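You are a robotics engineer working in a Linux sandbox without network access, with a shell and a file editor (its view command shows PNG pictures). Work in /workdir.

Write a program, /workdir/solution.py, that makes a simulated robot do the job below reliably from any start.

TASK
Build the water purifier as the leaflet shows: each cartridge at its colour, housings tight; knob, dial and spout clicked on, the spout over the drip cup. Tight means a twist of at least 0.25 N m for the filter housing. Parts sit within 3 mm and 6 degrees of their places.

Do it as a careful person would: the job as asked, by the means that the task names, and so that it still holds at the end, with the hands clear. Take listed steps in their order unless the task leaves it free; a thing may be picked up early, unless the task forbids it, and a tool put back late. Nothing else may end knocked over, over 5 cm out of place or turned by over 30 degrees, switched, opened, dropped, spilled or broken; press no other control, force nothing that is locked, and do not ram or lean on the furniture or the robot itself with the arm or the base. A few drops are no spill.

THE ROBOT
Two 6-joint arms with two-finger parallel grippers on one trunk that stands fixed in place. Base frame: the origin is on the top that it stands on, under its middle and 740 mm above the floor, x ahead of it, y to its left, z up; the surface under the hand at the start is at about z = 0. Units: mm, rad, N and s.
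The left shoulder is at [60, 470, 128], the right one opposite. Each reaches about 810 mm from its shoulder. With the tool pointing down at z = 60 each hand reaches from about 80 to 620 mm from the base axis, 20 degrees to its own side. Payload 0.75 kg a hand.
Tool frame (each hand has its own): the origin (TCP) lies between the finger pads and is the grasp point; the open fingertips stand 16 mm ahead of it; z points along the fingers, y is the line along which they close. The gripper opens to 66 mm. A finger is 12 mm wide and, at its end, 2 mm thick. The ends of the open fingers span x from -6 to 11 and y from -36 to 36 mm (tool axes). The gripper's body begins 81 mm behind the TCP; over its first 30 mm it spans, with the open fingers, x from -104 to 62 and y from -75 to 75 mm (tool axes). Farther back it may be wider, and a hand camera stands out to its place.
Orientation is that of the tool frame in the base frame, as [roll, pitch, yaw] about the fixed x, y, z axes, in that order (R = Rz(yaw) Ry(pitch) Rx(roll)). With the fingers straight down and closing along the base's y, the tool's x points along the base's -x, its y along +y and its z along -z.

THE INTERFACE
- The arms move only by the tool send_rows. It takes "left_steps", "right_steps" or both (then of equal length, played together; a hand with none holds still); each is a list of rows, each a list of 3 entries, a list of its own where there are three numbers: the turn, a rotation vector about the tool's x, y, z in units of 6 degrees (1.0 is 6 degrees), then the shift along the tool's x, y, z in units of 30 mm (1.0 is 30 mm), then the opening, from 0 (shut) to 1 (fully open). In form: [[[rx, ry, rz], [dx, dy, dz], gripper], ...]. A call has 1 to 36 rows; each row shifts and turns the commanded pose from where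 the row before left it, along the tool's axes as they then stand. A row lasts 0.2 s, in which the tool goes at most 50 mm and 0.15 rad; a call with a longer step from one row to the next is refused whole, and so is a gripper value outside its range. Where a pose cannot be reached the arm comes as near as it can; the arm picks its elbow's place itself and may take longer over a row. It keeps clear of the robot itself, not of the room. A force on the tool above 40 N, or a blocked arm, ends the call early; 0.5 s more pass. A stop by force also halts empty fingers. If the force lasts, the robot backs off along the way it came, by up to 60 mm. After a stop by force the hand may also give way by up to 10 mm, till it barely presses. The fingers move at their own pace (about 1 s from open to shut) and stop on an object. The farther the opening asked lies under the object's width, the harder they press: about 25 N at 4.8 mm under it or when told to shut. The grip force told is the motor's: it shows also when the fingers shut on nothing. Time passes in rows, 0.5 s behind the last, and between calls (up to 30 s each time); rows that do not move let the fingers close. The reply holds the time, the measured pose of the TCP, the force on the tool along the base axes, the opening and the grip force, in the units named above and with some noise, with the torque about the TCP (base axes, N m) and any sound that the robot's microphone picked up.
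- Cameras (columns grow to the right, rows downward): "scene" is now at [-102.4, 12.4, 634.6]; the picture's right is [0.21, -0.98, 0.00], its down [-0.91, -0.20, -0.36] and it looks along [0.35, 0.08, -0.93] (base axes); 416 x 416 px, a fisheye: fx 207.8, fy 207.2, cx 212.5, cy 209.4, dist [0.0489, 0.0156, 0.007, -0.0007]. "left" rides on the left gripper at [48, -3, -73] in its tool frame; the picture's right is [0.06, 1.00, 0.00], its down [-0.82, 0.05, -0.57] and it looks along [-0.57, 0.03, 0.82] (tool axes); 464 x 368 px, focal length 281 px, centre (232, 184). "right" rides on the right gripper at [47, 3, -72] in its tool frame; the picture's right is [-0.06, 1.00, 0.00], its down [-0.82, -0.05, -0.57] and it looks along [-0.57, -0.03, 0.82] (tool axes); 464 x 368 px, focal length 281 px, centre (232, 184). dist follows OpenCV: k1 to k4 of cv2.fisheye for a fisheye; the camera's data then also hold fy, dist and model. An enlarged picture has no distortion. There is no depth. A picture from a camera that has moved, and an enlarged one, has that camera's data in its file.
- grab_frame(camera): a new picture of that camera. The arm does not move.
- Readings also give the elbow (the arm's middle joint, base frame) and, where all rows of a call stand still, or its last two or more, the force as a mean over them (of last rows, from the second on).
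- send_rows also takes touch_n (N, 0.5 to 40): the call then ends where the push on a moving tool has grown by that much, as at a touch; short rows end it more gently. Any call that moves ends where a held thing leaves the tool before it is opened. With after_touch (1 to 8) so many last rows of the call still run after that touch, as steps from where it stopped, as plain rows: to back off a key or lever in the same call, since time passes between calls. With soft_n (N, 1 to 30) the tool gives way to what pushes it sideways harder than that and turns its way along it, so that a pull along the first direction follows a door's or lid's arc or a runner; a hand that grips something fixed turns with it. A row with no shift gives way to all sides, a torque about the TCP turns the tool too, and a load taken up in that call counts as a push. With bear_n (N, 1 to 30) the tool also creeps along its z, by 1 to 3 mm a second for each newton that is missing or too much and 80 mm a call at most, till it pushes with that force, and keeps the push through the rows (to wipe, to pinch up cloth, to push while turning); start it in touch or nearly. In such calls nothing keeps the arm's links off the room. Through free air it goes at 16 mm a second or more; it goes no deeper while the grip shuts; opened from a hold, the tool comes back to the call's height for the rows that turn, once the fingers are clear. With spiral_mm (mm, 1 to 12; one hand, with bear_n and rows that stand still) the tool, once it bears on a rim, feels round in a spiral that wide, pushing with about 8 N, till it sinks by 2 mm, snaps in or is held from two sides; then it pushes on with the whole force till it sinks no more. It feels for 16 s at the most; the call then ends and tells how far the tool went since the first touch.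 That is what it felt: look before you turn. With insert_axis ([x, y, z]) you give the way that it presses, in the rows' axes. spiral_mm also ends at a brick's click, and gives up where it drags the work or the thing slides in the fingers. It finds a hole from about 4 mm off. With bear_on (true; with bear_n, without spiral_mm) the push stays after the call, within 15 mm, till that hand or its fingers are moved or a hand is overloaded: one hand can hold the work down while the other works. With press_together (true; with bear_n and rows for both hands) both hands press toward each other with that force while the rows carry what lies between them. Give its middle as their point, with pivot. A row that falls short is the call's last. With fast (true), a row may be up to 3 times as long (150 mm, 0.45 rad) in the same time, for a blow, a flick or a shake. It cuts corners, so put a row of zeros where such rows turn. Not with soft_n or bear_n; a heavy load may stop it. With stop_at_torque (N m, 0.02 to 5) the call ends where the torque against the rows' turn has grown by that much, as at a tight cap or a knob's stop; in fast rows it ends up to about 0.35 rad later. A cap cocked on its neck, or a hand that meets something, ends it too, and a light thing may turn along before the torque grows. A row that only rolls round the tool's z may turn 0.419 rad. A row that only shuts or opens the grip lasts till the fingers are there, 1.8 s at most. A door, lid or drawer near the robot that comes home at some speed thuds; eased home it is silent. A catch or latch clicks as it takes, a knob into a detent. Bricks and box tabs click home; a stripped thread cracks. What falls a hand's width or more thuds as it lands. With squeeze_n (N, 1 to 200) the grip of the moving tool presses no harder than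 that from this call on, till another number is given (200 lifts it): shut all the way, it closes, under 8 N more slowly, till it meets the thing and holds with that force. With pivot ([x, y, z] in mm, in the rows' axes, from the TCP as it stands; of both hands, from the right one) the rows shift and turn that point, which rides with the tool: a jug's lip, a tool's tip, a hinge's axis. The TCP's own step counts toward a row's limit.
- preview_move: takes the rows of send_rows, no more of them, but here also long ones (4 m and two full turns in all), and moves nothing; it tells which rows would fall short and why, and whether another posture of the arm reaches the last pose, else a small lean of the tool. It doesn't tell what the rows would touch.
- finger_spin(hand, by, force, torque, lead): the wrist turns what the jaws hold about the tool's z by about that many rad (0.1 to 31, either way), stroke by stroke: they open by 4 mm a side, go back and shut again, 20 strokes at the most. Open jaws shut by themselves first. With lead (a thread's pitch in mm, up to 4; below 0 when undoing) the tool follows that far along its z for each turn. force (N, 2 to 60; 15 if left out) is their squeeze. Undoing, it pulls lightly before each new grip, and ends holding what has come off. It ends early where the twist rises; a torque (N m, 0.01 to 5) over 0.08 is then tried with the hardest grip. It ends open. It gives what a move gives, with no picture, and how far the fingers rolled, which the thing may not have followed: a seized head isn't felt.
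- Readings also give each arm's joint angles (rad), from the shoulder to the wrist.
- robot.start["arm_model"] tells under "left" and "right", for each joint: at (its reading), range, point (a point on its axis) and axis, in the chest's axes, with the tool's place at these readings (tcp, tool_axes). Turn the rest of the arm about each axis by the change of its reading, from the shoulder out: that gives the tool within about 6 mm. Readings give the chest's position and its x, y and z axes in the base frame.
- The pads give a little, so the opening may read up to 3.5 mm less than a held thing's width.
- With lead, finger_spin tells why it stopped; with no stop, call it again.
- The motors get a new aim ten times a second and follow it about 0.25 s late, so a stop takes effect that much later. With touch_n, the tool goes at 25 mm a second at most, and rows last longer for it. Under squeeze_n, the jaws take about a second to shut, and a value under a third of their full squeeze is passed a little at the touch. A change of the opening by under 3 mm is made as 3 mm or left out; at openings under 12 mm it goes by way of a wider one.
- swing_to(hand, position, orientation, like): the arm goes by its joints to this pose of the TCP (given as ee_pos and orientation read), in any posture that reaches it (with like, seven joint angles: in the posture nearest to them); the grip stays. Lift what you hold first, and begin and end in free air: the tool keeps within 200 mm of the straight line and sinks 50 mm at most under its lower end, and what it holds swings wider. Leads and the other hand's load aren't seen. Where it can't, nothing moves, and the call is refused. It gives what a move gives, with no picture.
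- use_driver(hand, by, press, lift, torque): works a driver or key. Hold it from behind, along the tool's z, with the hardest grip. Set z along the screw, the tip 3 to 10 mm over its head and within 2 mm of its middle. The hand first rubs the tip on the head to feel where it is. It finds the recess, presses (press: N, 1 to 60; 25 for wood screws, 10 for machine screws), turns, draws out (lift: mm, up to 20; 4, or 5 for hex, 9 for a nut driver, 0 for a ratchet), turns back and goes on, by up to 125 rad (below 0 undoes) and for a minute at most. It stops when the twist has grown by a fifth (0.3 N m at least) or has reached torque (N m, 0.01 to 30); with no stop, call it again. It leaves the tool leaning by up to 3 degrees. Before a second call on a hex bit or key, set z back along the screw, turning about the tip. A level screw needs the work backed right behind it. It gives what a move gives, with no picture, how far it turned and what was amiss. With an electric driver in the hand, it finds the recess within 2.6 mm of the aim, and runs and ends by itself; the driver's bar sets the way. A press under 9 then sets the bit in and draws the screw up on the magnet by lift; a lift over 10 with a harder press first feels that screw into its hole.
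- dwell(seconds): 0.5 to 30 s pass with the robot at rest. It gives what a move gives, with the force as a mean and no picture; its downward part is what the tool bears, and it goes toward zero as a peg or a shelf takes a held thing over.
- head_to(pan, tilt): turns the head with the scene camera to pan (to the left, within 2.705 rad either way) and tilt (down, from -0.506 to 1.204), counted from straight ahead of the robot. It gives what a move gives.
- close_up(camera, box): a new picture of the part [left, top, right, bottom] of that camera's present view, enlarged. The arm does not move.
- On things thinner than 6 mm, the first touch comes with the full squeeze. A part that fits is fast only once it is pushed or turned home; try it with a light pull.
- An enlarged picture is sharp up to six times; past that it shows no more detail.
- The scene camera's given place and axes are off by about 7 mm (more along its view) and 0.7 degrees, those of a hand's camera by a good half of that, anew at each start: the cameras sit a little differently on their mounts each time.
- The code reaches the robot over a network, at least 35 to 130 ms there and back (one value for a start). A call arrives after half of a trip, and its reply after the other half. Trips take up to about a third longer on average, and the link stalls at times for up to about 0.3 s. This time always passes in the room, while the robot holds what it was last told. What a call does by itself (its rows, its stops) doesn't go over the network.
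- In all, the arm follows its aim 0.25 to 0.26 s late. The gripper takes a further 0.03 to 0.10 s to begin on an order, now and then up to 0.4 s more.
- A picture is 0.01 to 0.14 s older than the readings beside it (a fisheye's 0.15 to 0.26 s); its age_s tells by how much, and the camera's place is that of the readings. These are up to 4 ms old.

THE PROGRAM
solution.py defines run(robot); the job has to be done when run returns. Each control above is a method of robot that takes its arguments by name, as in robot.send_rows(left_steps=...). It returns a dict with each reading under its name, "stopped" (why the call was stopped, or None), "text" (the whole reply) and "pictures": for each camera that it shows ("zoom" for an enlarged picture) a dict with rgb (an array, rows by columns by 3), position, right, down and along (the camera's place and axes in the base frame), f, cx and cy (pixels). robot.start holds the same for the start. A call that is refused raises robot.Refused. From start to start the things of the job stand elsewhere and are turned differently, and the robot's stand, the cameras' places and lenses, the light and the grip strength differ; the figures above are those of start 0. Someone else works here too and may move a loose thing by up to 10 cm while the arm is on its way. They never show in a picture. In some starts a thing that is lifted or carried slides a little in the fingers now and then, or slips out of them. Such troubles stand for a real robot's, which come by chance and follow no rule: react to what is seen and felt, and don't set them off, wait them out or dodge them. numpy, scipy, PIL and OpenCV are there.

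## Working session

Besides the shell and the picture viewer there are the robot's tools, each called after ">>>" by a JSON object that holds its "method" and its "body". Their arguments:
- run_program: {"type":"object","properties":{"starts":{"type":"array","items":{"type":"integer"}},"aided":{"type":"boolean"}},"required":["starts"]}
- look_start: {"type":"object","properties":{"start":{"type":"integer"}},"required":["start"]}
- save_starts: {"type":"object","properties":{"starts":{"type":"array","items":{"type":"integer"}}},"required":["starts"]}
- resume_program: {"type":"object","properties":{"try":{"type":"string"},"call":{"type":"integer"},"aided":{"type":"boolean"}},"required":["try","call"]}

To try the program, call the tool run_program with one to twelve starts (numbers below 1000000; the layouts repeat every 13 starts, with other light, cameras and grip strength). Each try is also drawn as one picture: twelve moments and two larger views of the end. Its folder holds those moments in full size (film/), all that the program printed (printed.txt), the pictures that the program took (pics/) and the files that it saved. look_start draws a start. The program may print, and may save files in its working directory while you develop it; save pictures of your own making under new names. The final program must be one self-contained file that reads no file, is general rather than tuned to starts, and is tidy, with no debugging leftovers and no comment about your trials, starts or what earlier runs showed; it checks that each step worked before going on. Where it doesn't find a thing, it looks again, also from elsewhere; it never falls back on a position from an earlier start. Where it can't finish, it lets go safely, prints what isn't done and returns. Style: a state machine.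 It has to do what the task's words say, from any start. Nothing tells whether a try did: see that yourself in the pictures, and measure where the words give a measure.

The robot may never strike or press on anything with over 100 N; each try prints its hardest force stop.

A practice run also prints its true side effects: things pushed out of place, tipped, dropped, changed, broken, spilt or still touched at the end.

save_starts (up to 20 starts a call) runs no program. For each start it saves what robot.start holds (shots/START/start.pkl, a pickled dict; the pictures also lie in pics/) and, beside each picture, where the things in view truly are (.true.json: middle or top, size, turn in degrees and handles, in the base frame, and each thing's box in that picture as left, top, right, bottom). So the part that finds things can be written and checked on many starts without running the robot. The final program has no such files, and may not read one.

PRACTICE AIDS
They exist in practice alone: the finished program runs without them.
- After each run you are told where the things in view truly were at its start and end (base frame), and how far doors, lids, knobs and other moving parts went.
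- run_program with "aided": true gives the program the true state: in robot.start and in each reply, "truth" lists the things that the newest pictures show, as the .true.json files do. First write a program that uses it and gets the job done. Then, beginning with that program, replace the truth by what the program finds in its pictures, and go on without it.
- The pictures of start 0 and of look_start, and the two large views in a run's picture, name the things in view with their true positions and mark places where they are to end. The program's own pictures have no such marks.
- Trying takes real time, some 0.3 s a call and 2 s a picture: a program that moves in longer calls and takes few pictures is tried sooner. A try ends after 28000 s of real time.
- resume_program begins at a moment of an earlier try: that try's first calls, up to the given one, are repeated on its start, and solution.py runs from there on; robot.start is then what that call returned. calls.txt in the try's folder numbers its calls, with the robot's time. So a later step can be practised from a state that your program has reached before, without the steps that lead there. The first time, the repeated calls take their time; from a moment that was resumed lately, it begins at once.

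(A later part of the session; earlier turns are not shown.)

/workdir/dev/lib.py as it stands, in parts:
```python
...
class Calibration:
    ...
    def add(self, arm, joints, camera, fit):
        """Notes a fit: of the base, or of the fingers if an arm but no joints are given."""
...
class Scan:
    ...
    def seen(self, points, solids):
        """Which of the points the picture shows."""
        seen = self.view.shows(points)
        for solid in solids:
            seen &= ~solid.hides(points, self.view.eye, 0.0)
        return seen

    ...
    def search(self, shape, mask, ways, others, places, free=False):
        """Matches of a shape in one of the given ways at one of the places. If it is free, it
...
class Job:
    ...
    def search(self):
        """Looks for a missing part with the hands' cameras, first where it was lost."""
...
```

```bash
cd /workdir; python3 - <<'E'
import cv2,numpy as np
a=cv2.imread('runs/051_start6000/v0538_sight.jpg'); b=cv2.imread('runs/051_start6000/v0547_bench.jpg'); print(a.shape,b.shape)
h=700
a=cv2.resize(a,(int(a.shape[1]*h/a.shape[0]),h)); b=cv2.resize(b,(int(b.shape[1]*h/b.shape[0]),h))
cv2.imwrite('/tmp/a.png',np.hstack([a,b]))
E
cat dev/src/20_shapes.py
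```

```text
(460, 580, 3) (740, 1380, 3)
# ------------------------------------------------------------------ shapes
# A shape tells the edges that an eye sees of it, as rows of
# (x, y, z, direction along the edge, direction out of the edge's dark side, weight, kind).

ANY_EDGE, DARK_INSIDE, DARK_LINE = 0, 1, 2


def edge_rows(points, along, out=0.0, weight=1.0, kind=ANY_EDGE):
    rows = np.zeros((len(points), 11))
    rows[:, :3], rows[:, 3:6], rows[:, 6:9], rows[:, 9], rows[:, 10] = points, along, out, weight, kind
    return rows


def line_edge(start, end, pitch, **looks):
    along = np.subtract(end, start)
    count = max(2, int(np.linalg.norm(along) / pitch))
    share = (np.arange(count)[:, None] + 0.5) / count
    return edge_rows(np.add(start, share * along), unit(along), **looks)


def sides(half):
    """Of a rectangle's sides: the outward and the lengthwise direction, the distance and the half length."""
    return [(sign * out, along, reach, length) for sign in (-1, 1)
            for out, along, reach, length in ((X_AXIS, Y_AXIS, *half), (Y_AXIS, X_AXIS, *half[::-1]))]


class Lathe:
    """A turned shape. Its profile (radius, height, how plainly that corner shows) runs
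    outward along the bottom, up the outside and inward over the top. Its colour is
    sampled on a cylinder within it (radius, lowest and highest point)."""
    round = True

    def __init__(self, profile, kind=ANY_EDGE, pitch=2.5, within=(0, 0, 0)):
        self.profile = np.array(profile, float)
        self.kind, self.pitch = kind, pitch
        corners = self.profile[:, :2]
        self.radius, self.height = corners.max(0)
        self.centre, self.size = UP * self.height / 2, np.hypot(2 * self.radius, self.height)
        run = np.roll(corners, -1, 0) - corners
        self.normals = unit(np.stack([run[:, 1], -run[:, 0]], 1))
        self.solids = self.blinds = [cylinder(self.radius, 0, self.height)]
        bore = corners[:, 0].min()
        if bore > self.height / 2:
            wall = carry(pose_of(place=self.centre), turn(2, np.arange(13) * 30 * DEG)[..., 0] * (bore + self.radius) / 2)
            self.blinds = [rod(a, b, np.hypot(self.radius - bore, self.height) / 2.4) for a, b in zip(wall, wall[1:])]
        angles = np.arange(34) * 2.4
        self.samples = np.c_[within[0] * np.cos(angles), within[0] * np.sin(angles), np.linspace(*within[1:], 34)]
        section = np.zeros((int(self.height * 8) + 16, int(self.radius * 8) + 16), np.uint8)
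        cv2.fillPoly(section, [np.round(corners * 8 + (0, 8)).astype(np.int32)], 1)
        self.section = cv2.erode(section, np.ones((5, 5), np.uint8))

    def hidden(self, points, eye):
        steps = np.geomspace(0.7, 2 * self.radius + self.height, 28)[:, None, None]
        p = points + steps * unit(eye - points)
        row = np.clip(p[..., 2] * 8 + 8.5, 0, self.section.shape[0] - 1).astype(int)
        column = np.clip(np.hypot(p[..., 0], p[..., 1]) * 8 + 0.5, 0, self.section.shape[1] - 1).astype(int)
        return self.section[row, column].any(0)

    def edges(self, eye):
        rows = []
        away, bearing = np.hypot(eye[0], eye[1]), np.arctan2(eye[1], eye[0])
        for i, (r, z, plain) in enumerate(self.profile):
            before, after = self.normals[i - 1], self.normals[i]
            if r > 0 and plain >= 0:
                a = np.linspace(0, 2 * np.pi, max(12, int(2 * np.pi * r / self.pitch)), endpoint=False)
                out = np.stack([np.cos(a), np.sin(a), 0 * a], 1)
                sight = np.stack([out @ eye - r, np.full(len(a), eye[2] - z)], 1)
                faces = (sight @ before > 0).astype(int) + (sight @ after > 0)
                convex = before[0] * after[1] - before[1] * after[0] > 0
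                outline = (faces == 1) & convex
                weight = np.where(outline, 1.0, plain * (faces == 2))
                outer = outline & (r >= self.radius - 2)
                circle = edge_rows(r * out + z * UP, np.cross(UP, out), out, weight, self.kind * outer)
                rows.append(circle[weight > 0])
            r2, z2 = self.profile[(i + 1) % len(self.profile), :2]
            if after[0] > 0.9 and z2 - z > self.pitch:
                reach = (r - after[1] * (eye[2] - z) / after[0]) / max(away, 1e-6)
                for side in (-1, 1) if abs(reach) < 1 else ():
                    a = bearing + side * np.arccos(reach)
                    out = np.array([np.cos(a), np.sin(a), 0])
                    rows.append(line_edge(r * out + z * UP, r2 * out + z2 * UP, self.pitch, out=out,
                                          kind=self.kind * (r >= self.radius - 2)))
        rows = np.concatenate(rows)
        return rows[~self.hidden(rows[:, :3], eye)]


class ClearLathe(Lathe):
    """A clear turned shape on an opaque nut. The edges of the nut and of the hollow show through it."""

    def __init__(self, profile, hollow, nut, within):
        super().__init__(profile, within=within)
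        self.hollow, self.nut = hollow, nut
        self.solids, self.blinds = self.solids + nut.solids, nut.blinds
        self.radius = nut.radius

    def edges(self, eye):
        nut, rows = self.nut.edges(eye), super().edges(eye)
        if np.linalg.norm(eye) < 500:  # from farther off the wall's two edges run into one
            nut[:, 9] *= 0.6
            rows = np.concatenate([rows, self.hollow.edges(eye)])
        return np.concatenate([rows[~self.nut.hidden(rows[:, :3], eye)], nut])


DECK = 26.0
HEAD = Lathe([(0, 0, 0), (22.6, 0, 0), (23.5, 14.7, 0), (7.3, 14.7, 0), (7.3, 27.8, 0.2), (5.3, 30, 0.3), (0, 30, 0)],
             DARK_INSIDE)
POST = Lathe([(0, 0, 0), (9, 0, 0), (9, 2, 0), (4, 2, 0), (4, 11.8, 0.2), (0, 11.8, 0)], DARK_INSIDE, 1.5)
STUB = Lathe([(0, 0, 0), (8.7, 0, 0), (8.7, 10.3, 0.2), (6, 10.3, 0), (6, 25, 0.2), (0, 25, 0)], DARK_INSIDE, 1.5)
SEAT = Lathe([(27.7, 0, -1), (30, 0, -1), (30, 5, 0.3), (28, 5, 0.3)], pitch=5)


class PurifierBase:
    """The base: x runs along it toward the spout, y toward the heads, and z = 0 is the table."""
    round = False
    half = (162.0, 75.0)
    heads = [np.array([x, 35.0, DECK]) for x in (-115.0, -31.0, 53.0)]
    labels = [np.array([x, -8.0, DECK]) for x in (-115.0, -31.0, 53.0)]
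    dial_post = np.array([-115.0, -43.0, DECK])
    knob_post = np.array([49.0, -43.0, DECK])
    stub = np.array([127.0, 35.0, DECK])
    seat = np.array([122.0, -34.0, DECK])

    def __init__(self):
        self.features = [(HEAD, at) for at in self.heads] + [
            (POST, self.dial_post), (POST, self.knob_post), (STUB, self.stub), (SEAT, self.seat)]
        self.bosses = [cylinder(23.4, DECK, DECK + 15, at[:2]) for at in self.heads]
        self.bosses += [cylinder(7.3, DECK, DECK + 30, at[:2]) for at in self.heads]
        self.bosses += [cylinder(8, DECK, DECK + 25, self.stub[:2])]
        self.bosses += [cylinder(4.5, DECK, DECK + 12, at[:2]) for at in (self.dial_post, self.knob_post)]
        self.solids = [box((-162, -75, 0), (162, 75, DECK)), cylinder(30, 0, DECK + 5, self.seat[:2])] + self.bosses

    def edges(self, eye):
        rows = []
        for i, middle in enumerate(self.labels):
            half, kind = ((32.3, 7.35), DARK_LINE) if i == 0 else ((32.8, 7.85), DARK_INSIDE)
            for out, along, reach, length in sides(half):
                at = middle + out * reach
                rows.append(line_edge(at - along * (length - 1.5), at + along * (length - 1.5), 2.5,
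                                      out=out, kind=kind))
        for out, along, reach, length in sides((160.7, 74.4)):
            if eye @ out < reach - 5:
                at = out * reach + UP * (DECK - 1.8)
                rows.append(line_edge(at - along * (length - 10), at + along * (length - 10), 7,
                                      out=-out, weight=0.3, kind=DARK_INSIDE))
        rows = np.concatenate(rows)
        for boss in self.bosses:
            rows = rows[~boss.hides(rows[:, :3], eye, 1.0)]
        rows = [rows]
        for shape, at in self.features:
            rows.append(shape.edges(eye - at))
            rows[-1][:, :3] += at
        return np.concatenate(rows)


class Slab:
    """A square-edged block that lies on z = 0."""
    round = False

    def __init__(self, half_length, half_width, height, pitch=2.5):
        self.half, self.height, self.pitch = (half_length, half_width), height, pitch
        self.solids = [box((-half_length, -half_width, 0), (half_length, half_width, height))]
        self.centre, self.radius = UP * height / 2, half_width
        self.samples = grid(np.linspace(4 - half_length, half_length - 4, 9),
                            np.linspace(4 - half_width, half_width - 4, 4), [height])

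    def edges(self, eye):
        rows = []
        for out, along, reach, length in sides(self.half):
            ends = [out * reach + sign * along * length for sign in (-1, 1)]
            facing = eye @ out > reach
            rows.append(line_edge(*(ends + UP * self.height), self.pitch, weight=0.5 if facing else 1.0))
            if facing:
                rows.append(line_edge(*ends, self.pitch, weight=0.5))
        return np.concatenate(rows)


class SwanNeck:
    """The spout: a socket about z, and a tube that rises from it, arches along x and points down again."""
    round = False

    def __init__(self, socket, tube, top, reach, bends, mouth):
        self.socket, self.tube, self.reach = socket, tube, reach
        self.radius, self.height = reach / 2 + socket.radius, top + tube
        self.centre, self.size = np.array([reach / 2, 0, top / 2]), np.hypot(2 * self.radius, self.height)
        arc = np.linspace(0, np.pi / 2, 9)
        corner = np.stack([1 - np.cos(arc), 0 * arc, np.sin(arc) - 1], 1)
        line = np.vstack([(0, 0, socket.height), corner * bends[0] + (0, 0, top),
                          corner[::-1] * (-bends[1], 0, bends[1]) + (reach, 0, top), (reach, 0, mouth)])
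        run = np.r_[0, np.cumsum(np.linalg.norm(np.diff(line, axis=0), axis=1))]
        self.middle = np.stack([np.interp(np.linspace(0, run[-1], 90), run, c) for c in line.T], 1)
        self.samples = np.vstack([socket.samples[::4], self.middle[::3]])
        self.solids = self.blinds = socket.solids + [
            rod(line[a], line[b], tube + 1) for a, b in ((0, 1), (1, 5), (5, 9), (9, 10), (10, 14), (14, 18), (18, 19))]

    def edges(self, eye):
        along = unit(np.gradient(self.middle, axis=0))
        out = np.cross(along, unit(eye - self.middle))
        plain = np.linalg.norm(out, axis=1) > 0.3
        rows = [edge_rows(self.middle + side * self.tube * unit(out), along)[plain] for side in (-1, 1)]
        rows = np.concatenate(rows + [self.socket.edges(eye)])
        sight = unit(eye - rows[:, :3])[:, None]
        gap = self.middle - rows[:, None, :3]
        ahead = (gap * sight).sum(-1)
        behind_tube = (ahead > 2) & ((gap ** 2).sum(-1) - ahead ** 2 < (self.tube - 0.6) ** 2)
        return rows[~behind_tube.any(1)]


class About:
    """A shape whose frame is shifted to another of its points."""
    round = False

    def __init__(self, shape, point):
        self.shape, self.point = shape, point

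    def edges(self, eye):
        rows = self.shape.edges(eye + self.point)
        rows[:, :3] -= self.point
        return rows


class Fingers:
    """Both fingers at an opening, in the tool's frame."""
    round = False
    tip_near, tip_far = np.array([8.4, 0.25, 16.0]), np.array([-2.05, 0.2, 16.0])
    outer_near, inner_far = np.array([13.4, 12.5, -10.0]), np.array([-15.2, 3.9, -20.0])

    def __init__(self, opening):
        self.opening = opening

    def corners(self, points, side):
        return (np.array(points, float) + Y_AXIS * self.opening / 2) * (1, side, 1)

    def edges(self, eye):
        rows = []
        for side in (-1, 1):
            a, b, c, d = self.corners([self.outer_near, self.tip_near, self.tip_far, self.inner_far], side)
            inward = -side * Y_AXIS
            rows += [line_edge(a, b + 0.1 * (a - b), 1.0, out=X_AXIS, kind=DARK_INSIDE),
                     line_edge(b + 0.1 * (c - b), c + 0.1 * (b - c), 0.7, out=inward, kind=DARK_INSIDE),
                     line_edge(c + 0.05 * (d - c), d, 1.3, out=inward, kind=DARK_INSIDE)]
        return np.concatenate(rows)

    def hulls(self):
        root = [(24, 2, -42), (24, 23, -42), (-24, 2, -42), (-24, 23, -42), (26, 3, -52), (26, 24, -52),
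                (-26, 3, -52), (-26, 24, -52)]
        tip = [self.tip_near, self.tip_far, self.tip_near + 1.5 * Y_AXIS, self.outer_near, self.inner_far]
        carrier = [(27 * np.cos(a), y, 27 * np.sin(a) - 50) for a in np.arange(-1, 5) * 35 * DEG for y in (11, 50)]
        slide = grid((-22, 22), (3, 52), (-52, -78))
        return [self.corners(points, side) for points in (root + tip, carrier, slide) for side in (-1, 1)]


RING = Lathe([(24.8, 0, 0), (28.7, 0, 0), (29.5, 0.8, 0), (29.5, 4.2, 0), (28.7, 5, 0), (24.8, 5, 0), (24, 4.2, 0),
              (24, 0.8, 0)], DARK_INSIDE, within=(26.8, 2.5, 2.5))
CARTRIDGE = Lathe([(7.6, 0, 0.5), (19.3, 0, 0), (19.9, 1, 0), (19.8, 94.7, 0.7), (7.6, 94.7, 1)], within=(15, 4, 91))
NUT = Lathe([(23.9, 0, 0.5), (29.3, 0, 0.5), (29.3, 14, 0.5), (23.9, 14, 1)])
HOLLOW = Lathe([(0, 14, -1), (23.7, 14, -1), (23.7, 105.6, 0.7), (21.4, 108, 0), (0, 108, -1)])
HOUSING = ClearLathe([(0, 14, -1), (27, 14, -1), (27, 107, 0), (26.2, 110, 0), (24, 112.2, 0), (21, 113, 0),
                      (0, 113, -1)], HOLLOW, NUT, within=(20, 35, 104))
DIAL = Lathe([(0, 0, 0), (19.7, 0, 0), (19.7, 12.4, 0.3), (18.5, 14, 0.3), (0, 14, 0)], pitch=2, within=(16, 4, 12))
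KNOB = Lathe([(0, 0, 0), (14.6, 0, 0), (14.6, 18.3, 0.3), (13.5, 20, 0.3), (0, 20, 0)], pitch=1.7, within=(11, 4, 17))
CUP = Lathe([(0, 0, 0), (26, 0, 0), (27, 1, 0), (27, 22, 1), (24.1, 22, 1), (24.1, 17, 0.3), (20.9, 17, 0.5),
             (20.9, 5, 0.3), (0, 5, 0)], within=(21, 3, 14))
GRILLE = Lathe([(0, 0, 0), (22, 0, 0), (23.5, 1.5, 0), (23.5, 9, 0.7), (0, 9, 0)], within=(20.5, 7, 9))
COLLAR = Lathe([(9.5, 0, 0), (18, 0, 0), (18, 8, 0.5), (16, 10, 0.5), (9.5, 10, 1)], pitch=1.7, within=(13.5, 8, 10))
SOCKET = Lathe([(0, 0, 0), (11, 0, 0), (11, 29, 0.5), (10.4, 30.2, 0.5), (5, 30.2, -1), (0, 30.2, 0)], pitch=2,
               within=(7, 4, 27))
SPOUT = SwanNeck(SOCKET, tube=4.85, top=120.0, reach=68.0, bends=(37.0, 21.0), mouth=74.0)
RING_BOARD = Slab(125, 30.5, 7, pitch=5)
PEG_BLOCK = Slab(32, 28, 10)
SPOUT_ON_PEG = pose_of(turn(1, 3.5 * DEG), (-12.5, 0, 12))
SPOUT_LOOSE = pose_of(turn(1, 5 * DEG), (-1.5, 0, -0.8))  # how it sags when it is let go on its stub
PEG_TOP = 37.0
RIBS = 14.0  # the height at which the rings lie on their board
RING_BOARD.solids.append(box((-125, -16, 0), (125, 16, RIBS - 1)))
BASE = PurifierBase()


# ------------------------------------------------------------------- parts

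@dataclass(frozen=True)
class Hold:
    """A way to take a part."""
    height: float      # over its foot, where the pads meet its axis
    past: float = 0.0  # how far the fingertips reach beyond that point
    cost: float = 0.0
    sides: int = 1     # from how many sides, evenly spread
    out: float = 0.0   # how far that point lies off the axis, which makes for a poor push


@dataclass(frozen=True, eq=False)
class Kind:
    """A kind of part: how it is held and how it goes on."""
    shape: object
    width: float  # between the fingers
    holds: tuple
    rest: float   # height of its foot over the deck when it is home
    entry: float  # how far above that it first meets what it goes on
    drop: float = 0.0  # how far over its rest it is let go
    wall: float = 0.0  # radius at which it is taken by its wall
    straddle: float = 0.0  # the opening with which the fingertips come to push it home
    clicks: bool = False
    long: bool = False  # whether the hand that holds it sees too little of it


SEAL = Kind(RING, 5.5, (Hold(1.2),), rest=0, entry=16, drop=14, wall=27, straddle=52)
FILTER = Kind(CARTRIDGE, 40, (Hold(80, 8), Hold(60, 8, 0.3)), rest=16, entry=14)
BOWL = Kind(HOUSING, 54, (Hold(95, 8), Hold(65, 8, 0.3)), rest=5, entry=106, drop=10, long=True)
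MONTH_DIAL = Kind(DIAL, 39.5, (Hold(3),), rest=3, entry=9, straddle=20, clicks=True)
FLOW_KNOB = Kind(KNOB, 29.5, (Hold(6),), rest=3, entry=9, straddle=13, clicks=True)
DRIP_CUP = Kind(CUP, 54, (Hold(9),), rest=0, entry=5)
DRIP_GRILLE = Kind(GRILLE, 47, (Hold(4.5), Hold(6.5, cost=0.6)), rest=16, entry=6, drop=2, straddle=36)
SPOUT_COLLAR = Kind(COLLAR, 36, (Hold(2),), rest=0, entry=25)
SWAN_NECK = Kind(SPOUT, 10, (Hold(88, 13, 0, 2), Hold(52, 11, 0.4, 24), Hold(52, 5, 0.8, 24),
                             Hold(120, 13, 0.2, 2, out=38)), rest=10.3, entry=15, clicks=True, long=True)

# Colours, as the ranges of lightness and of blueness against the table.
WHITE = (0.33, 2.0), (-0.25, 0.12)
PALE = (0.1, 2.0), (-0.2, 0.1)
GREY = (-0.9, -0.1), (-0.08, 0.12)
BLACK = (-4.0, -0.55), (-0.8, 0.25)
BLUE = (-0.8, 0.5), (0.6, 3.0)
CLEAR = (-0.45, 0.25), (0.05, 0.45)
ORANGE = (-0.8, 0.5), (-4.0, -1.25)
WOOD = (-0.9, 0.3), (-1.25, -0.45)
CHROME = (-1.5, 2.0), (-0.45, -0.025)
MIRROR = (-1.5, 2.0), (-0.45, 0.1)  # chrome over the white base


@dataclass(eq=False)
class Part:
    name: str
    kind: Kind
    colour: tuple
    seat: np.ndarray         # where it belongs, in the frame of the purifier's base
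    pose: np.ndarray = None  # where it is, if that is known
    home: bool = False       # whether it is on its seat
    done: bool = False       # whether it is also fast there
    losses: tuple = ()       # the poses from which it has gone missing since it was last lifted
    leads: tuple = ()        # the poses at which it has been made out since it went missing
    rivals: tuple = ()       # other poses that would explain the picture in which it has been made out
    fallen: bool = False     # whether it has ever gone missing
    tried: tuple = ()        # the tool's poses at the grasps that have failed since it was last lifted
    turned: float = 0.0      # how far it has been screwed on
    tries: int = 0

    @property
    def solids(self):
        return [solid.placed(self.pose) for solid in self.kind.shape.solids]

    def is_like(self, other):
        return (self.kind, self.colour) == (other.kind, other.colour)

    def lose(self, pose):
        self.losses, self.pose, self.home, self.fallen = (*self.losses, pose), None, False, True

    def swap(self, twin):
        """Lets a part just like this one take its role."""
        for name in ("pose", "losses", "leads", "rivals", "fallen", "tried"):
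            vars(self)[name], vars(twin)[name] = getattr(twin, name), getattr(self, name)


def leaflet_steps():
    """The parts in the leaflet's order."""
    steps = [(f"sealing ring {i + 1}", SEAL, BLACK, at) for i, at in enumerate(BASE.heads)]
    steps += [(f"{name} cartridge", FILTER, colour, at)
              for name, colour, at in zip(("sediment", "carbon", "membrane"), (WHITE, BLACK, BLUE), BASE.heads)]
    steps += [(f"filter housing {i + 1}", BOWL, CLEAR, BASE.heads[i]) for i in (1, 0, 2)]
    steps += [("month dial", MONTH_DIAL, ORANGE, BASE.dial_post), ("flow knob", FLOW_KNOB, BLUE, BASE.knob_post),
              ("drip cup", DRIP_CUP, GREY, BASE.seat), ("drip grille", DRIP_GRILLE, PALE, BASE.seat),
              ("spout collar", SPOUT_COLLAR, CHROME, BASE.stub), ("spout", SWAN_NECK, CHROME, BASE.stub)]
    return [Part(name, kind, colour, pose_of(turn(2, -92 * DEG), at + UP * kind.rest))
            for name, kind, colour, at in steps]
```

View /tmp/a.png

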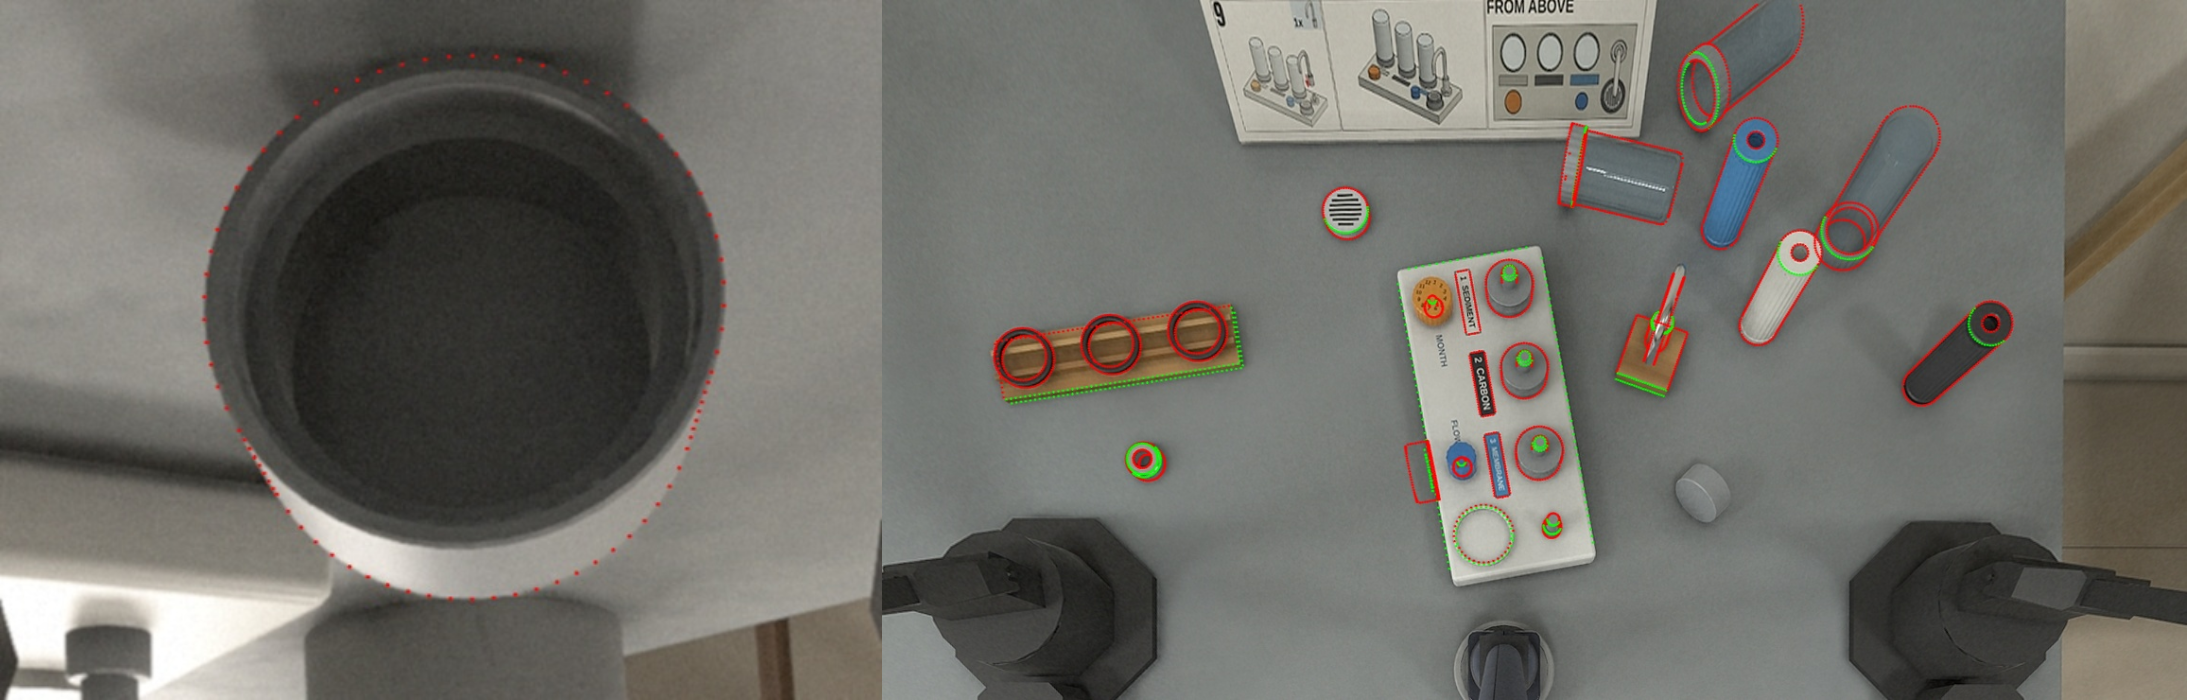

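```bash
cd /workdir/dev; cat > f1.py <<'E'
# collect sight pictures of slim round parts with logged fit poses
import re,glob,sys,cv2,numpy as np
rows=[]
for d in sys.argv[2:]:
    L=open(d+'/log.txt').read().split('\n'); 
    files=sorted(glob.glob(d+'/v*_sight.jpg')); nums=np.array([int(f[-14:-10]) for f in files])
    n=0; seen=set()
    for l in L:
        m=re.match(r'-- (\d+) (\w+)',l)
        if m: n=int(m.group(1))
        m=re.match(r'sight (.*) found ([\d.]+)/([\d.]+).*truth \[(.*)\]',l)
        if m and re.search(sys.argv[1],m.group(1)):
            t=[float(x) for x in m.group(4).split()]
            f=files[np.argmax(nums>n)]
            if f in seen or np.linalg.norm(t[:3])>12: continue
            seen.add(f); rows.append((round(t[4]/90),f,t[3],t[4]))
rows.sort(); ims=[]
for k in (0,1,2):
    R=[r for r in rows if r[0]==k]; R=R[::max(1,len(R)//7)][:7]
    row=[]
    for _,f,a,b in R:
        im=cv2.resize(cv2.imread(f),(270,214),interpolation=cv2.INTER_AREA); cv2.putText(im,'%s %d/%d'%(f[-19:-10],a,b),(2,14),0,.5,(0,255,255),1); row.append(im)
    if row: ims.append(np.hstack(row+[np.zeros((214,270,3),'u1')]*(7-len(row))))
cv2.imwrite('/tmp/%s.png'%sys.argv[1],np.vstack(ims))
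E
for p in dial knob cup; do python3 f1.py $p ../runs/051_start600[027] ../runs/050_start400*; done; python3 -c "
import cv2,numpy as np
cv2.imwrite('/tmp/a.png',np.vstack([cv2.imread('/tmp/%s.png'%p) for p in ('dial','knob','cup')]))"
```

```text
(no output)
```

View /tmp/a.png

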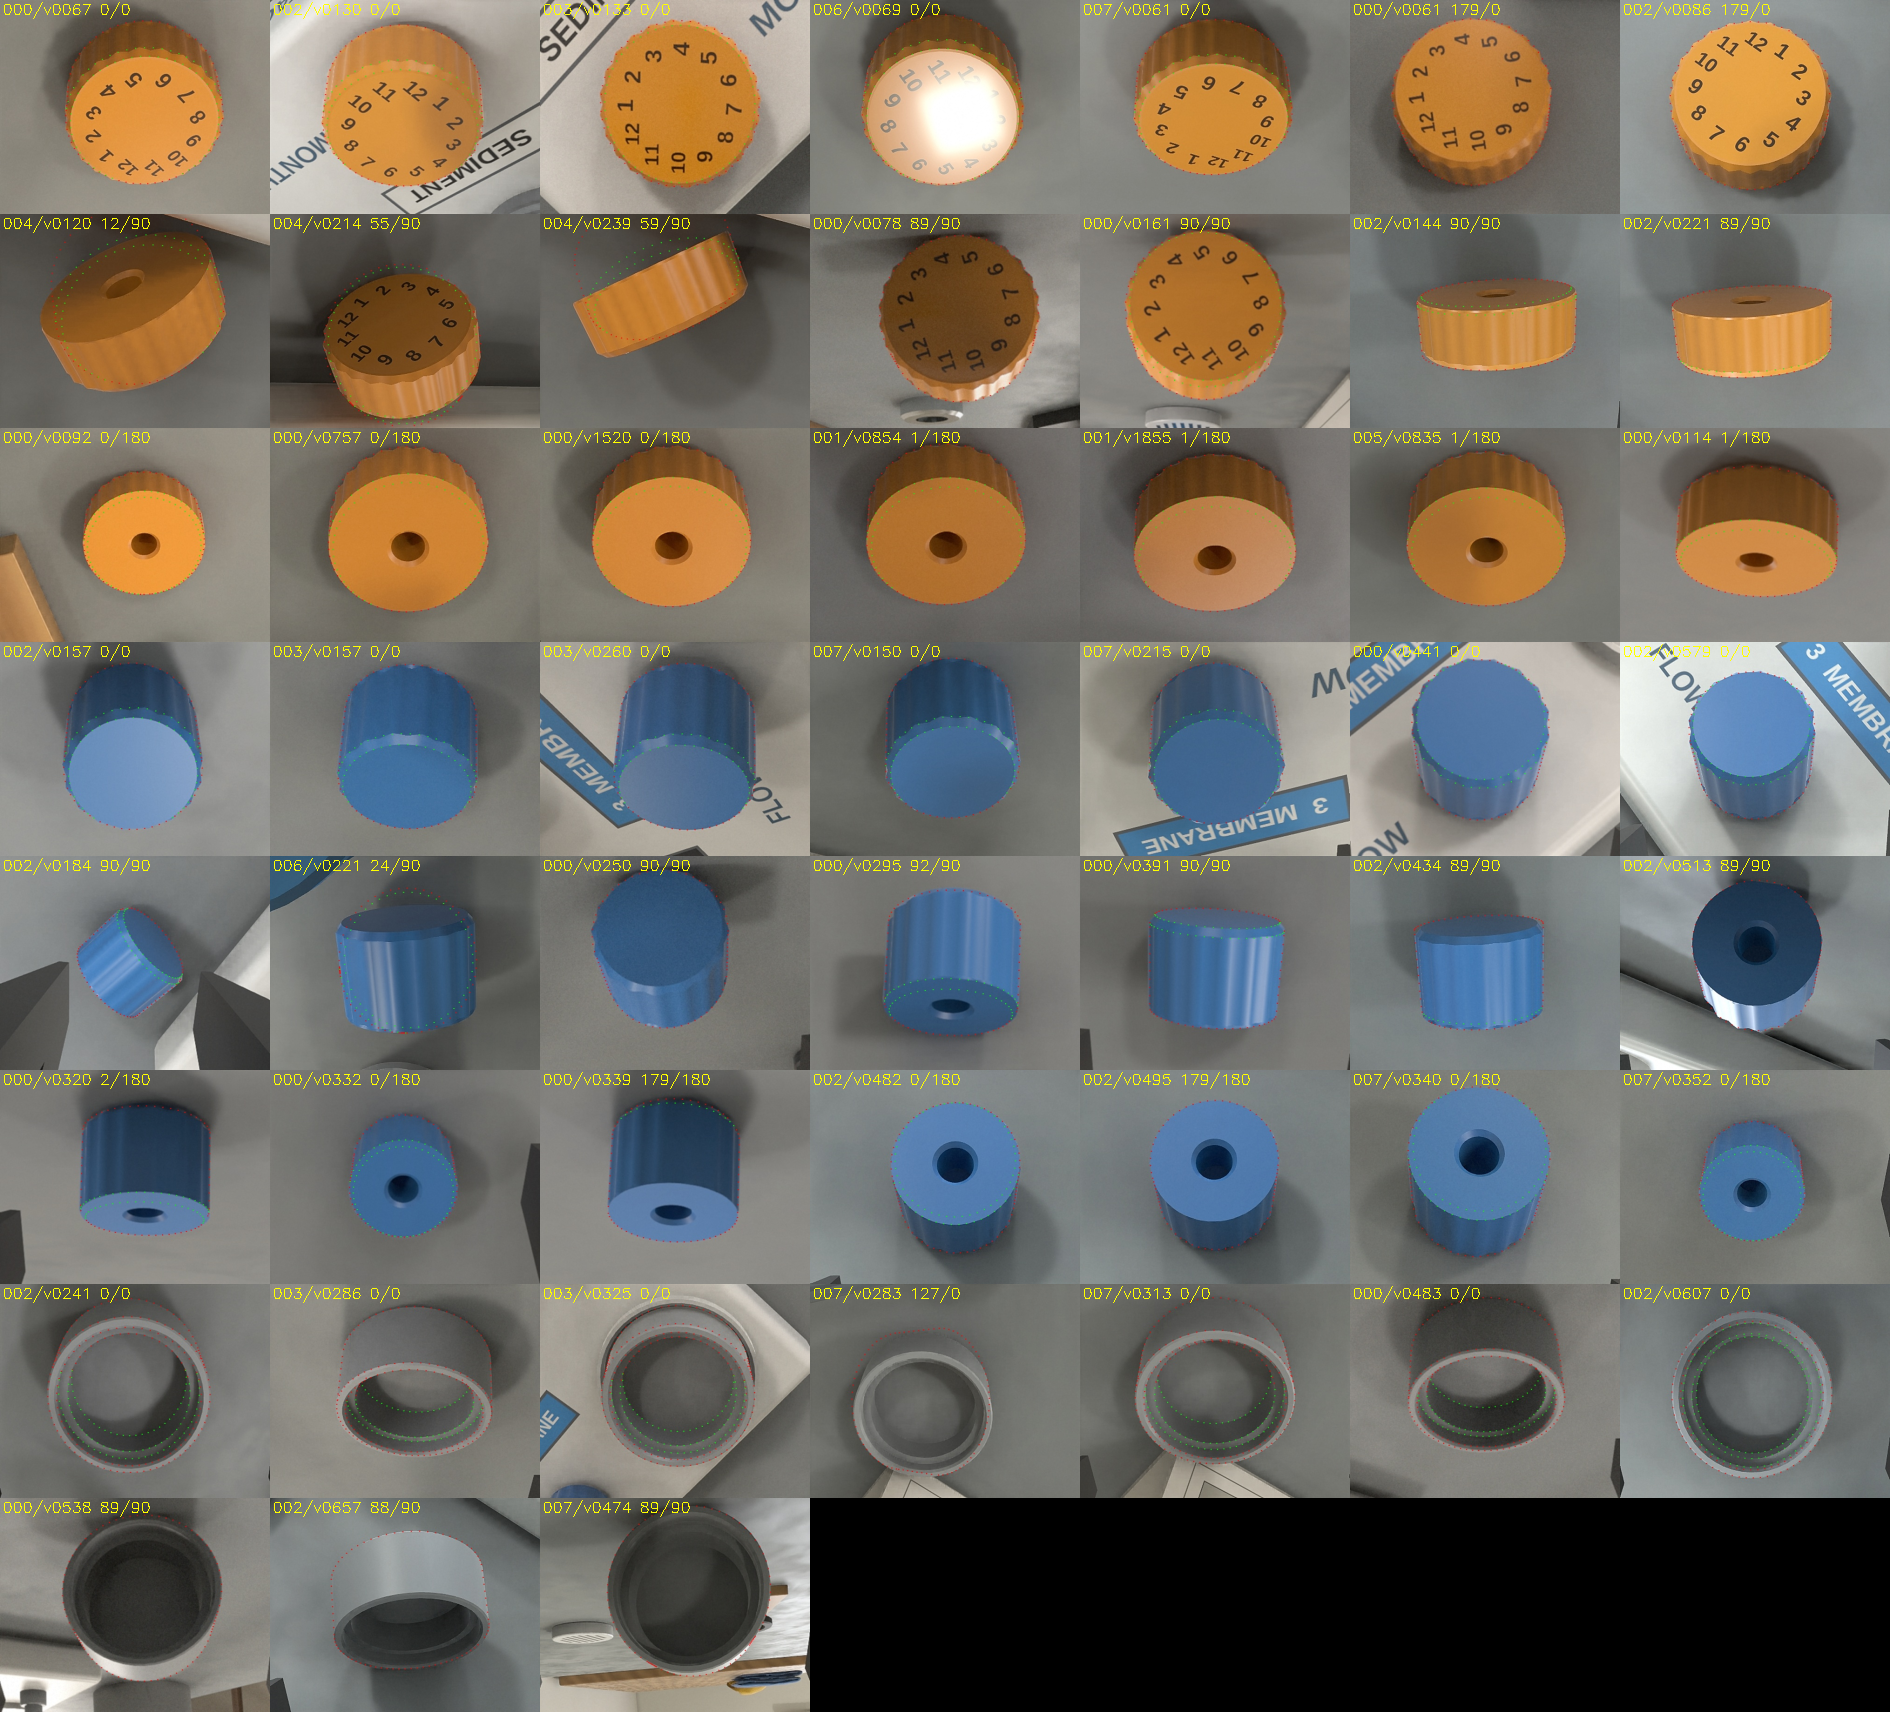

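```bash
cd /workdir/dev; sed -n 1,75p src/30_vision.py; sed -n '/^def seek_shape/,$p' src/30_vision.py; cat src/50_planning.py
```

```text
# ------------------------------------------------------------------ vision

def look_up(image, pixels):
    """Bilinear samples of an image at pixel positions of any shape."""
    flat = (pixels.reshape(-1, 2) - 0.5).astype(np.float32)
    padded = np.resize(flat, (-(-len(flat) // 1024), 1024, 2)) if len(flat) else np.zeros((1, 1, 2), np.float32)
    values = cv2.remap(image, padded, None, cv2.INTER_LINEAR, borderMode=cv2.BORDER_CONSTANT)
    return values.reshape((-1,) + image.shape[2:])[:len(flat)].reshape(pixels.shape[:-1] + image.shape[2:])


def blurred(image, sigma):
    return cv2.GaussianBlur(image, (0, 0), sigma)


class View:
    """A pinhole picture, the pose of its camera and a mask of the pixels that show the room."""

    def __init__(self, rgb, f, centre, pose, free=None):
        self.rgb = np.asarray(rgb, np.float32)
        self.f, self.centre, self.pose = f, np.array(centre, float), pose
        self.free = np.ones(self.rgb.shape[:2], np.float32) if free is None else free
        self.free[:3], self.free[-3:], self.free[:, :3], self.free[:, -3:] = 0, 0, 0, 0
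        self.cache = {}

    @property
    def eye(self):
        return self.pose[:3, 3]

    def project(self, points):
        c = (points - self.eye) @ self.pose[:3, :3]
        depth = np.maximum(c[..., 2], 1.0)
        return self.centre + self.f * c[..., :2] / depth[..., None], depth

    def rays(self, pixels):
        flat = (pixels - self.centre) / self.f
        return np.concatenate([flat, np.ones_like(flat[..., :1])], -1) @ self.pose[:3, :3].T

    def shows(self, points):
        return look_up(self.free, self.project(points)[0]) > 0.99

    def cover(self, points, margin):
        """Masks the outline of the points out."""
        pixels = np.clip(self.project(points)[0], -2e4, 2e4)
        hull = cv2.convexHull(pixels.astype(np.int32))
        cv2.fillConvexPoly(self.free, hull, 0)
        cv2.polylines(self.free, [hull], True, 0, 2 * int(margin) + 1)
        self.cache = {}

    def slopes(self, sigma):
        """Per pixel: the colour gradient's energy, its doubled direction (two values),
        the brightness gradient (two values), the brightness, and the energy of mere grain."""
        soft = blurred(self.rgb, sigma)
        gx, gy = (cv2.Sobel(soft, -1, 1 - i, i, scale=1 / 8) for i in (0, 1))
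        xx, yy, xy = (gx * gx).mean(2), (gy * gy).mean(2), (gx * gy).mean(2)
        grain = 5 * np.percentile((xx + yy)[self.free > 0][::7], 35) + (0.35 / sigma) ** 2
        return (np.dstack([xx + yy, xx - yy, 2 * xy]) * self.free[..., None],
                np.dstack([gx.mean(2), gy.mean(2), soft.mean(2)]), grain)

    def fine_slopes(self):
        if "fine" not in self.cache:
            self.cache["fine"] = self.slopes(1.0)
        return self.cache["fine"]

    def directions(self, sigma):
        """Per pixel, whatever the contrast: the edge's doubled and its signed direction."""
        if sigma not in self.cache:
            energy, bright, grain = self.slopes(sigma)
            scale = energy[..., :1] + np.float32(grain)
            self.cache[sigma] = np.dstack([energy[..., 1:] / scale,
                                           bright[..., :2] / np.sqrt(scale) * self.free[..., None]])
        return self.cache[sigma]


def in_picture(view, poses, edges):
    """Pixels, depths and unit normals (out of the dark side) of a shape's edges at one or more poses."""
def seek_shape(views, shape, poses, spread, blockers=(), axes=np.eye(3), likely=()):
    """The fit of a shape near one of many poses; near a likely one unless it fits clearly better elsewhere."""
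    starts = [(pose, reach, 0.1) for pose in likely for reach in (2.5, 0.8)]
    starts += [(pose, 2.5, 0.0) for pose in best_poses(views[0], shape, poses, 1.0, 10, 2.5)]
    fits = [(fit_shape(views, shape, pose, spread, reach, blockers, axes=axes), bonus) for pose, reach, bonus in starts]
    say('   seek', ' '.join('%.2f' % fit.outline for fit, _ in fits))  #dev
    return max(fits, key=lambda pair: 0.8 * pair[0].outline + 0.2 * pair[0].found + pair[1])[0]


# ---------------------------------------------------------------- planning

BACK_OFF = 60.0  # along the fingers, before a grasp and after a release
HOVER = 10.0  # under a part that waits over its place
LIFT = 25.0  # off the table
HOOK_TILTS = 13 * DEG, 7 * DEG  # of a ring, as it is dipped over its head and as it is let go
CRAMPED = 4.0  # what a stance loses if the hand barely clears what is around
FOLDED = 125.0  # nearer than this to its shoulder's axis, a hand may meet its own arm


def clearance(points, solids, limit=26.0):
    """The least distance of each set of points (..., n, 3) from the solids, up to the limit."""
    flat = points.reshape(-1, 3)
    least = np.full(len(flat), float(limit))
    x, y, z = np.ascontiguousarray(flat.T, np.float32)
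    for solid in solids:
        reach = np.abs(solid.pose[:3, :3]) @ np.r_[solid.half[:1], solid.half[-2:]] + limit
        low, high = np.float32([solid.pose[:3, 3] - reach, solid.pose[:3, 3] + reach])
        near = np.flatnonzero((z < high[2]) & (x > low[0]) & (x < high[0]) & (y > low[1]) & (y < high[1]))
        if len(near):
            least[near] = np.minimum(least[near], solid.distance(flat[near]))
    return least.reshape(points.shape[:-1]).min(-1)


def surface_points(shape, around=10):
    """Points over the outside of a shape's cylinders."""
    points = []
    for solid in shape.solids:
        radius, half = solid.half
        rings = grid(np.arange(around) * 2 * np.pi / around, np.linspace(-half, half, 2 + int(half / 10)))
        points.append(carry(solid.pose, np.c_[radius * np.cos(rings[:, 0]), radius * np.sin(rings[:, 0]), rings[:, 1]]))
    return np.concatenate(points)


def spread_over(poses, points):
    return points @ np.swapaxes(poses[..., :3, :3], -1, -2) + poses[..., None, :3, 3]


def arm_clearance(arm, q, points, solids, limit=26.0):
    """Room of the hand's points and of the arm's links from the solids and the table."""
    elbow, wrist, tool = arm.links(q)
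    hand = spread_over(tool, points)
    links = elbow[..., None, :] + np.linspace(0, 1, 8)[:, None] * (wrist - elbow)[..., None, :]
    return np.min([clearance(hand, solids, limit), hand[..., 2].min(-1), clearance(links, solids, limit + 38) - 38], 0)


def plan_path(arm, goal, points, solids, margin=35.0):
    """Corners of a way through joint space that keeps a margin, except near its own ends."""
    start = arm.joints
    ends = np.array([start, goal])
    end_room = arm_clearance(arm, ends, points, solids, margin + 5)
    end_points = spread_over(arm.forward(ends), points[::12])
    random = np.random.default_rng(0)

    def is_free(a, b):
        q = np.linspace(a, b, 3 + int(np.abs(b - a) @ (45, 45, 30, 16, 16, 9)))
        spots = spread_over(arm.forward(q), points[::12])
        gone = np.linalg.norm(spots[:, None] - end_points, axis=-1).max(-1)
        needed = np.minimum(margin, (end_room - 3 + 0.25 * np.maximum(gone - 20, 0)).min(1))
        return np.all(arm_clearance(arm, q, points, solids, margin + 5) >= needed)

    def raised(q, up, back):
        pose = arm.forward(q)
        inward = unit((arm.shoulder - pose[:3, 3]) * (1, 1, 0))
        lifted, room = arm.solve(shifted(pose, up * UP + back * inward))
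        return lifted if room > 0 and np.abs(lifted - q).max() < 1.2 else q - np.array([0, up / 520, 0, 0, 0, 0])

    if is_free(start, goal):
        return [start, goal]
    lifts = [(0, 0), (50, 0), (100, 0), (100, 50), (160, 0), (170, 70), (240, 50), (300, 100)]
    exits = [[(up, q) for up, back in lifts for q in [raised(end, up, back)] if not up or is_free(end, q)]
             for end in ends]
    for _, a, b in sorted(((i + j, a, b) for i, a in exits[0] for j, b in exits[1]), key=lambda way: way[0]):
        if is_free(a, b):
            return [start, a, b, goal]
    trees = [[[end, q] for _, q in found] for end, found in zip(ends, exits)]
    for attempt in range(500):
        grown, other = trees[attempt % 2], trees[1 - attempt % 2]
        branch = grown[random.integers(len(grown))]
        q = branch[-1] + random.normal((0, -0.1, 0, 0, 0, 0), (0.15, 0.15, 0.2, 0.2, 0.25, 0.4))
        if arm.solve(arm.forward(q))[1] < 0 or q[4] < 0.2 or not is_free(branch[-1], q):
            continue
        grown.append(branch + [q])
        for far in sorted(other, key=lambda way: way[-1][1])[:2]:
            if is_free(q, far[-1]):
                way = grown[-1] + far[::-1]
                return way[::-1] if attempt % 2 else way
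    if margin > 12:
        return plan_path(arm, goal, points, solids, margin / 2)
    raise Trouble("no free way for the arm")


def spread_for(kind, letting_go=False):
    """The opening with which the fingers come to a part or leave it."""
    return min(kind.width + (10 if kind.wall or letting_go else 20), FULL_OPENING)


def pinches(kind, hold):
    """Tool poses in a part's own frame for one way to take it, and their leans."""
    slim = hold.past == 0
    leans = np.array([0, 8, 16, 24, 31, 37, 43, 48] + ([] if slim else [56, 65, 75, 85, 95])) * DEG
    bearings, leans, aside, rolls = grid(np.arange(hold.sides) * 2 * np.pi / hold.sides, np.r_[leans, -leans[1:]],
                                         np.unique([-kind.wall, kind.wall]), span(0.41 * bool(hold.out), 0.2)).T
    axes = turn(0, rolls) @ tool_axes(bearings, leans)
    pads = PINCH - hold.past * UP + slim * 2.75 * np.sign(leans)[:, None] * X_AXIS + aside[:, None] * Y_AXIS
    heights = hold.height + slim * 2.5 * np.abs(np.sin(leans))
    return pose_of(axes, heights[:, None] * UP + hold.out * X_AXIS - (axes @ pads[..., None])[..., 0]), np.abs(leans)


def flipped(shape):
    """The step that turns a round shape end over end where it stands."""
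    return pose_of(turn(0, np.pi), UP * shape.height)


@cache
def grasps_of(kind, awkward=False):
    """The tool poses in a part's own frame that keep the hand clear of the part, what each costs, and what more
    it costs to push with it. Where it lies awkwardly, a round part may also be taken across or by its other end."""
    found, solids = [], kind.shape.solids
    for hold in kind.holds:
        grasps, leans = pinches(kind, hold)
        fits = clearance(spread_over(grasps, hand_points(kind.width)[FINGER_POINTS:]), solids) > 8
        if kind is SWAN_NECK:
            for distance in np.arange(0, BACK_OFF, 8):
                fits &= clearance(spread_over(backed(grasps, distance), hand_points(spread_for(kind))), solids) > 6
            flat = np.abs(grasps[:, 0, 1]) < 0.01
            for opening in (kind.width, kind.width + 12):
                fits &= flat | (clearance(spread_over(grasps, hand_points(opening)), solids[2:]) > 8)
        costs = hold.cost + (3.0 if kind.wall else 0.6) * leans[fits]
        found.append((grasps[fits], costs, np.full(len(costs), hold.out / 50)))
    if awkward and kind.shape.round and not kind.wall:
        grasps, leans = pinches(kind, Hold(kind.shape.height / 2, 4))
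        across = grasps[leans > 50 * DEG]
        grasps = np.concatenate([across, flipped(kind.shape) @ np.concatenate([across, found[-1][0]])])
        grasps = grasps[clearance(spread_over(grasps, hand_points(kind.width)), solids) > -0.7]
        found.append((grasps, np.ones(len(grasps)), np.ones(len(grasps))))
    return [np.concatenate(column) for column in zip(*found)]


def backed(tool, distance=BACK_OFF):
    return shifted(tool, -distance * tool[..., :3, 2])


def stance_quality(arm, tools, rise, opening, solids, shut=None):
    """How well the arm can stand at tool poses, come to them along the fingers, shut them so far
    and rise from them: at most 2, and minus infinity if it cannot."""
    if len(tools) > 400:
        return np.concatenate([stance_quality(arm, some, rise, opening, solids, shut)
                               for some in np.array_split(tools, len(tools) // 300 + 1)])
    ways = np.stack([tools, backed(tools), shifted(tools, rise * UP), backed(tools, BACK_OFF / 2),
                     shifted(tools, rise / 2 * UP)], 1)
    q, room = arm.solve(ways)
    room = room.min(1)
    able = (room > 0) & (np.ptp(q, axis=1).max(1) < 1.0)
    if shut is not None:
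        able &= clearance(spread_over(tools, hand_points(shut)[:TIP_POINTS]), solids) > 0
    quality = np.full(len(tools), -np.inf)
    if able.any():
        points = hand_points(opening)
        tips = spread_over(shifted(tools[able], 6 * UP), points[:TIP_POINTS])
        tips = np.minimum(clearance(tips, solids), tips[..., 2].min(-1))
        rest = arm_clearance(arm, q[able], points[TIP_POINTS:], solids).min(1)
        twist = np.abs(q[able, 0, 3]) * 0.15 + np.abs(q[able, 0, 5]) * 0.05 + np.abs(tools[able, 2, 1])
        least = np.minimum(tips + 1, rest)
        cramped = np.select([least > 5, least > -1], [0, CRAMPED + 0.3 * (5 - least)], np.inf)
        folded = np.linalg.norm((spread_over(ways[able, :3], points[FINGER_POINTS:]) - arm.shoulder)[..., :2], axis=-1)
        cramped += np.clip((FOLDED - folded.min((1, 2))) / 10, 0, 3)
        quality[able] = np.minimum(room[able] / 0.3, 1) ** 0.5 + np.minimum(rest / 25, 1) - twist - cramped
    return quality


def hooked(grasps, tilt):
    """Grasps of a ring, turned about its held wall so that its free side dips."""
    wall = (grasps @ np.r_[PINCH, 1])[..., :3] * (1, 1, 0)
    axes = rotation(np.cross(unit(wall), UP) * tilt)
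    return pose_of(axes, wall - (axes @ wall[..., None])[..., 0]) @ grasps
```

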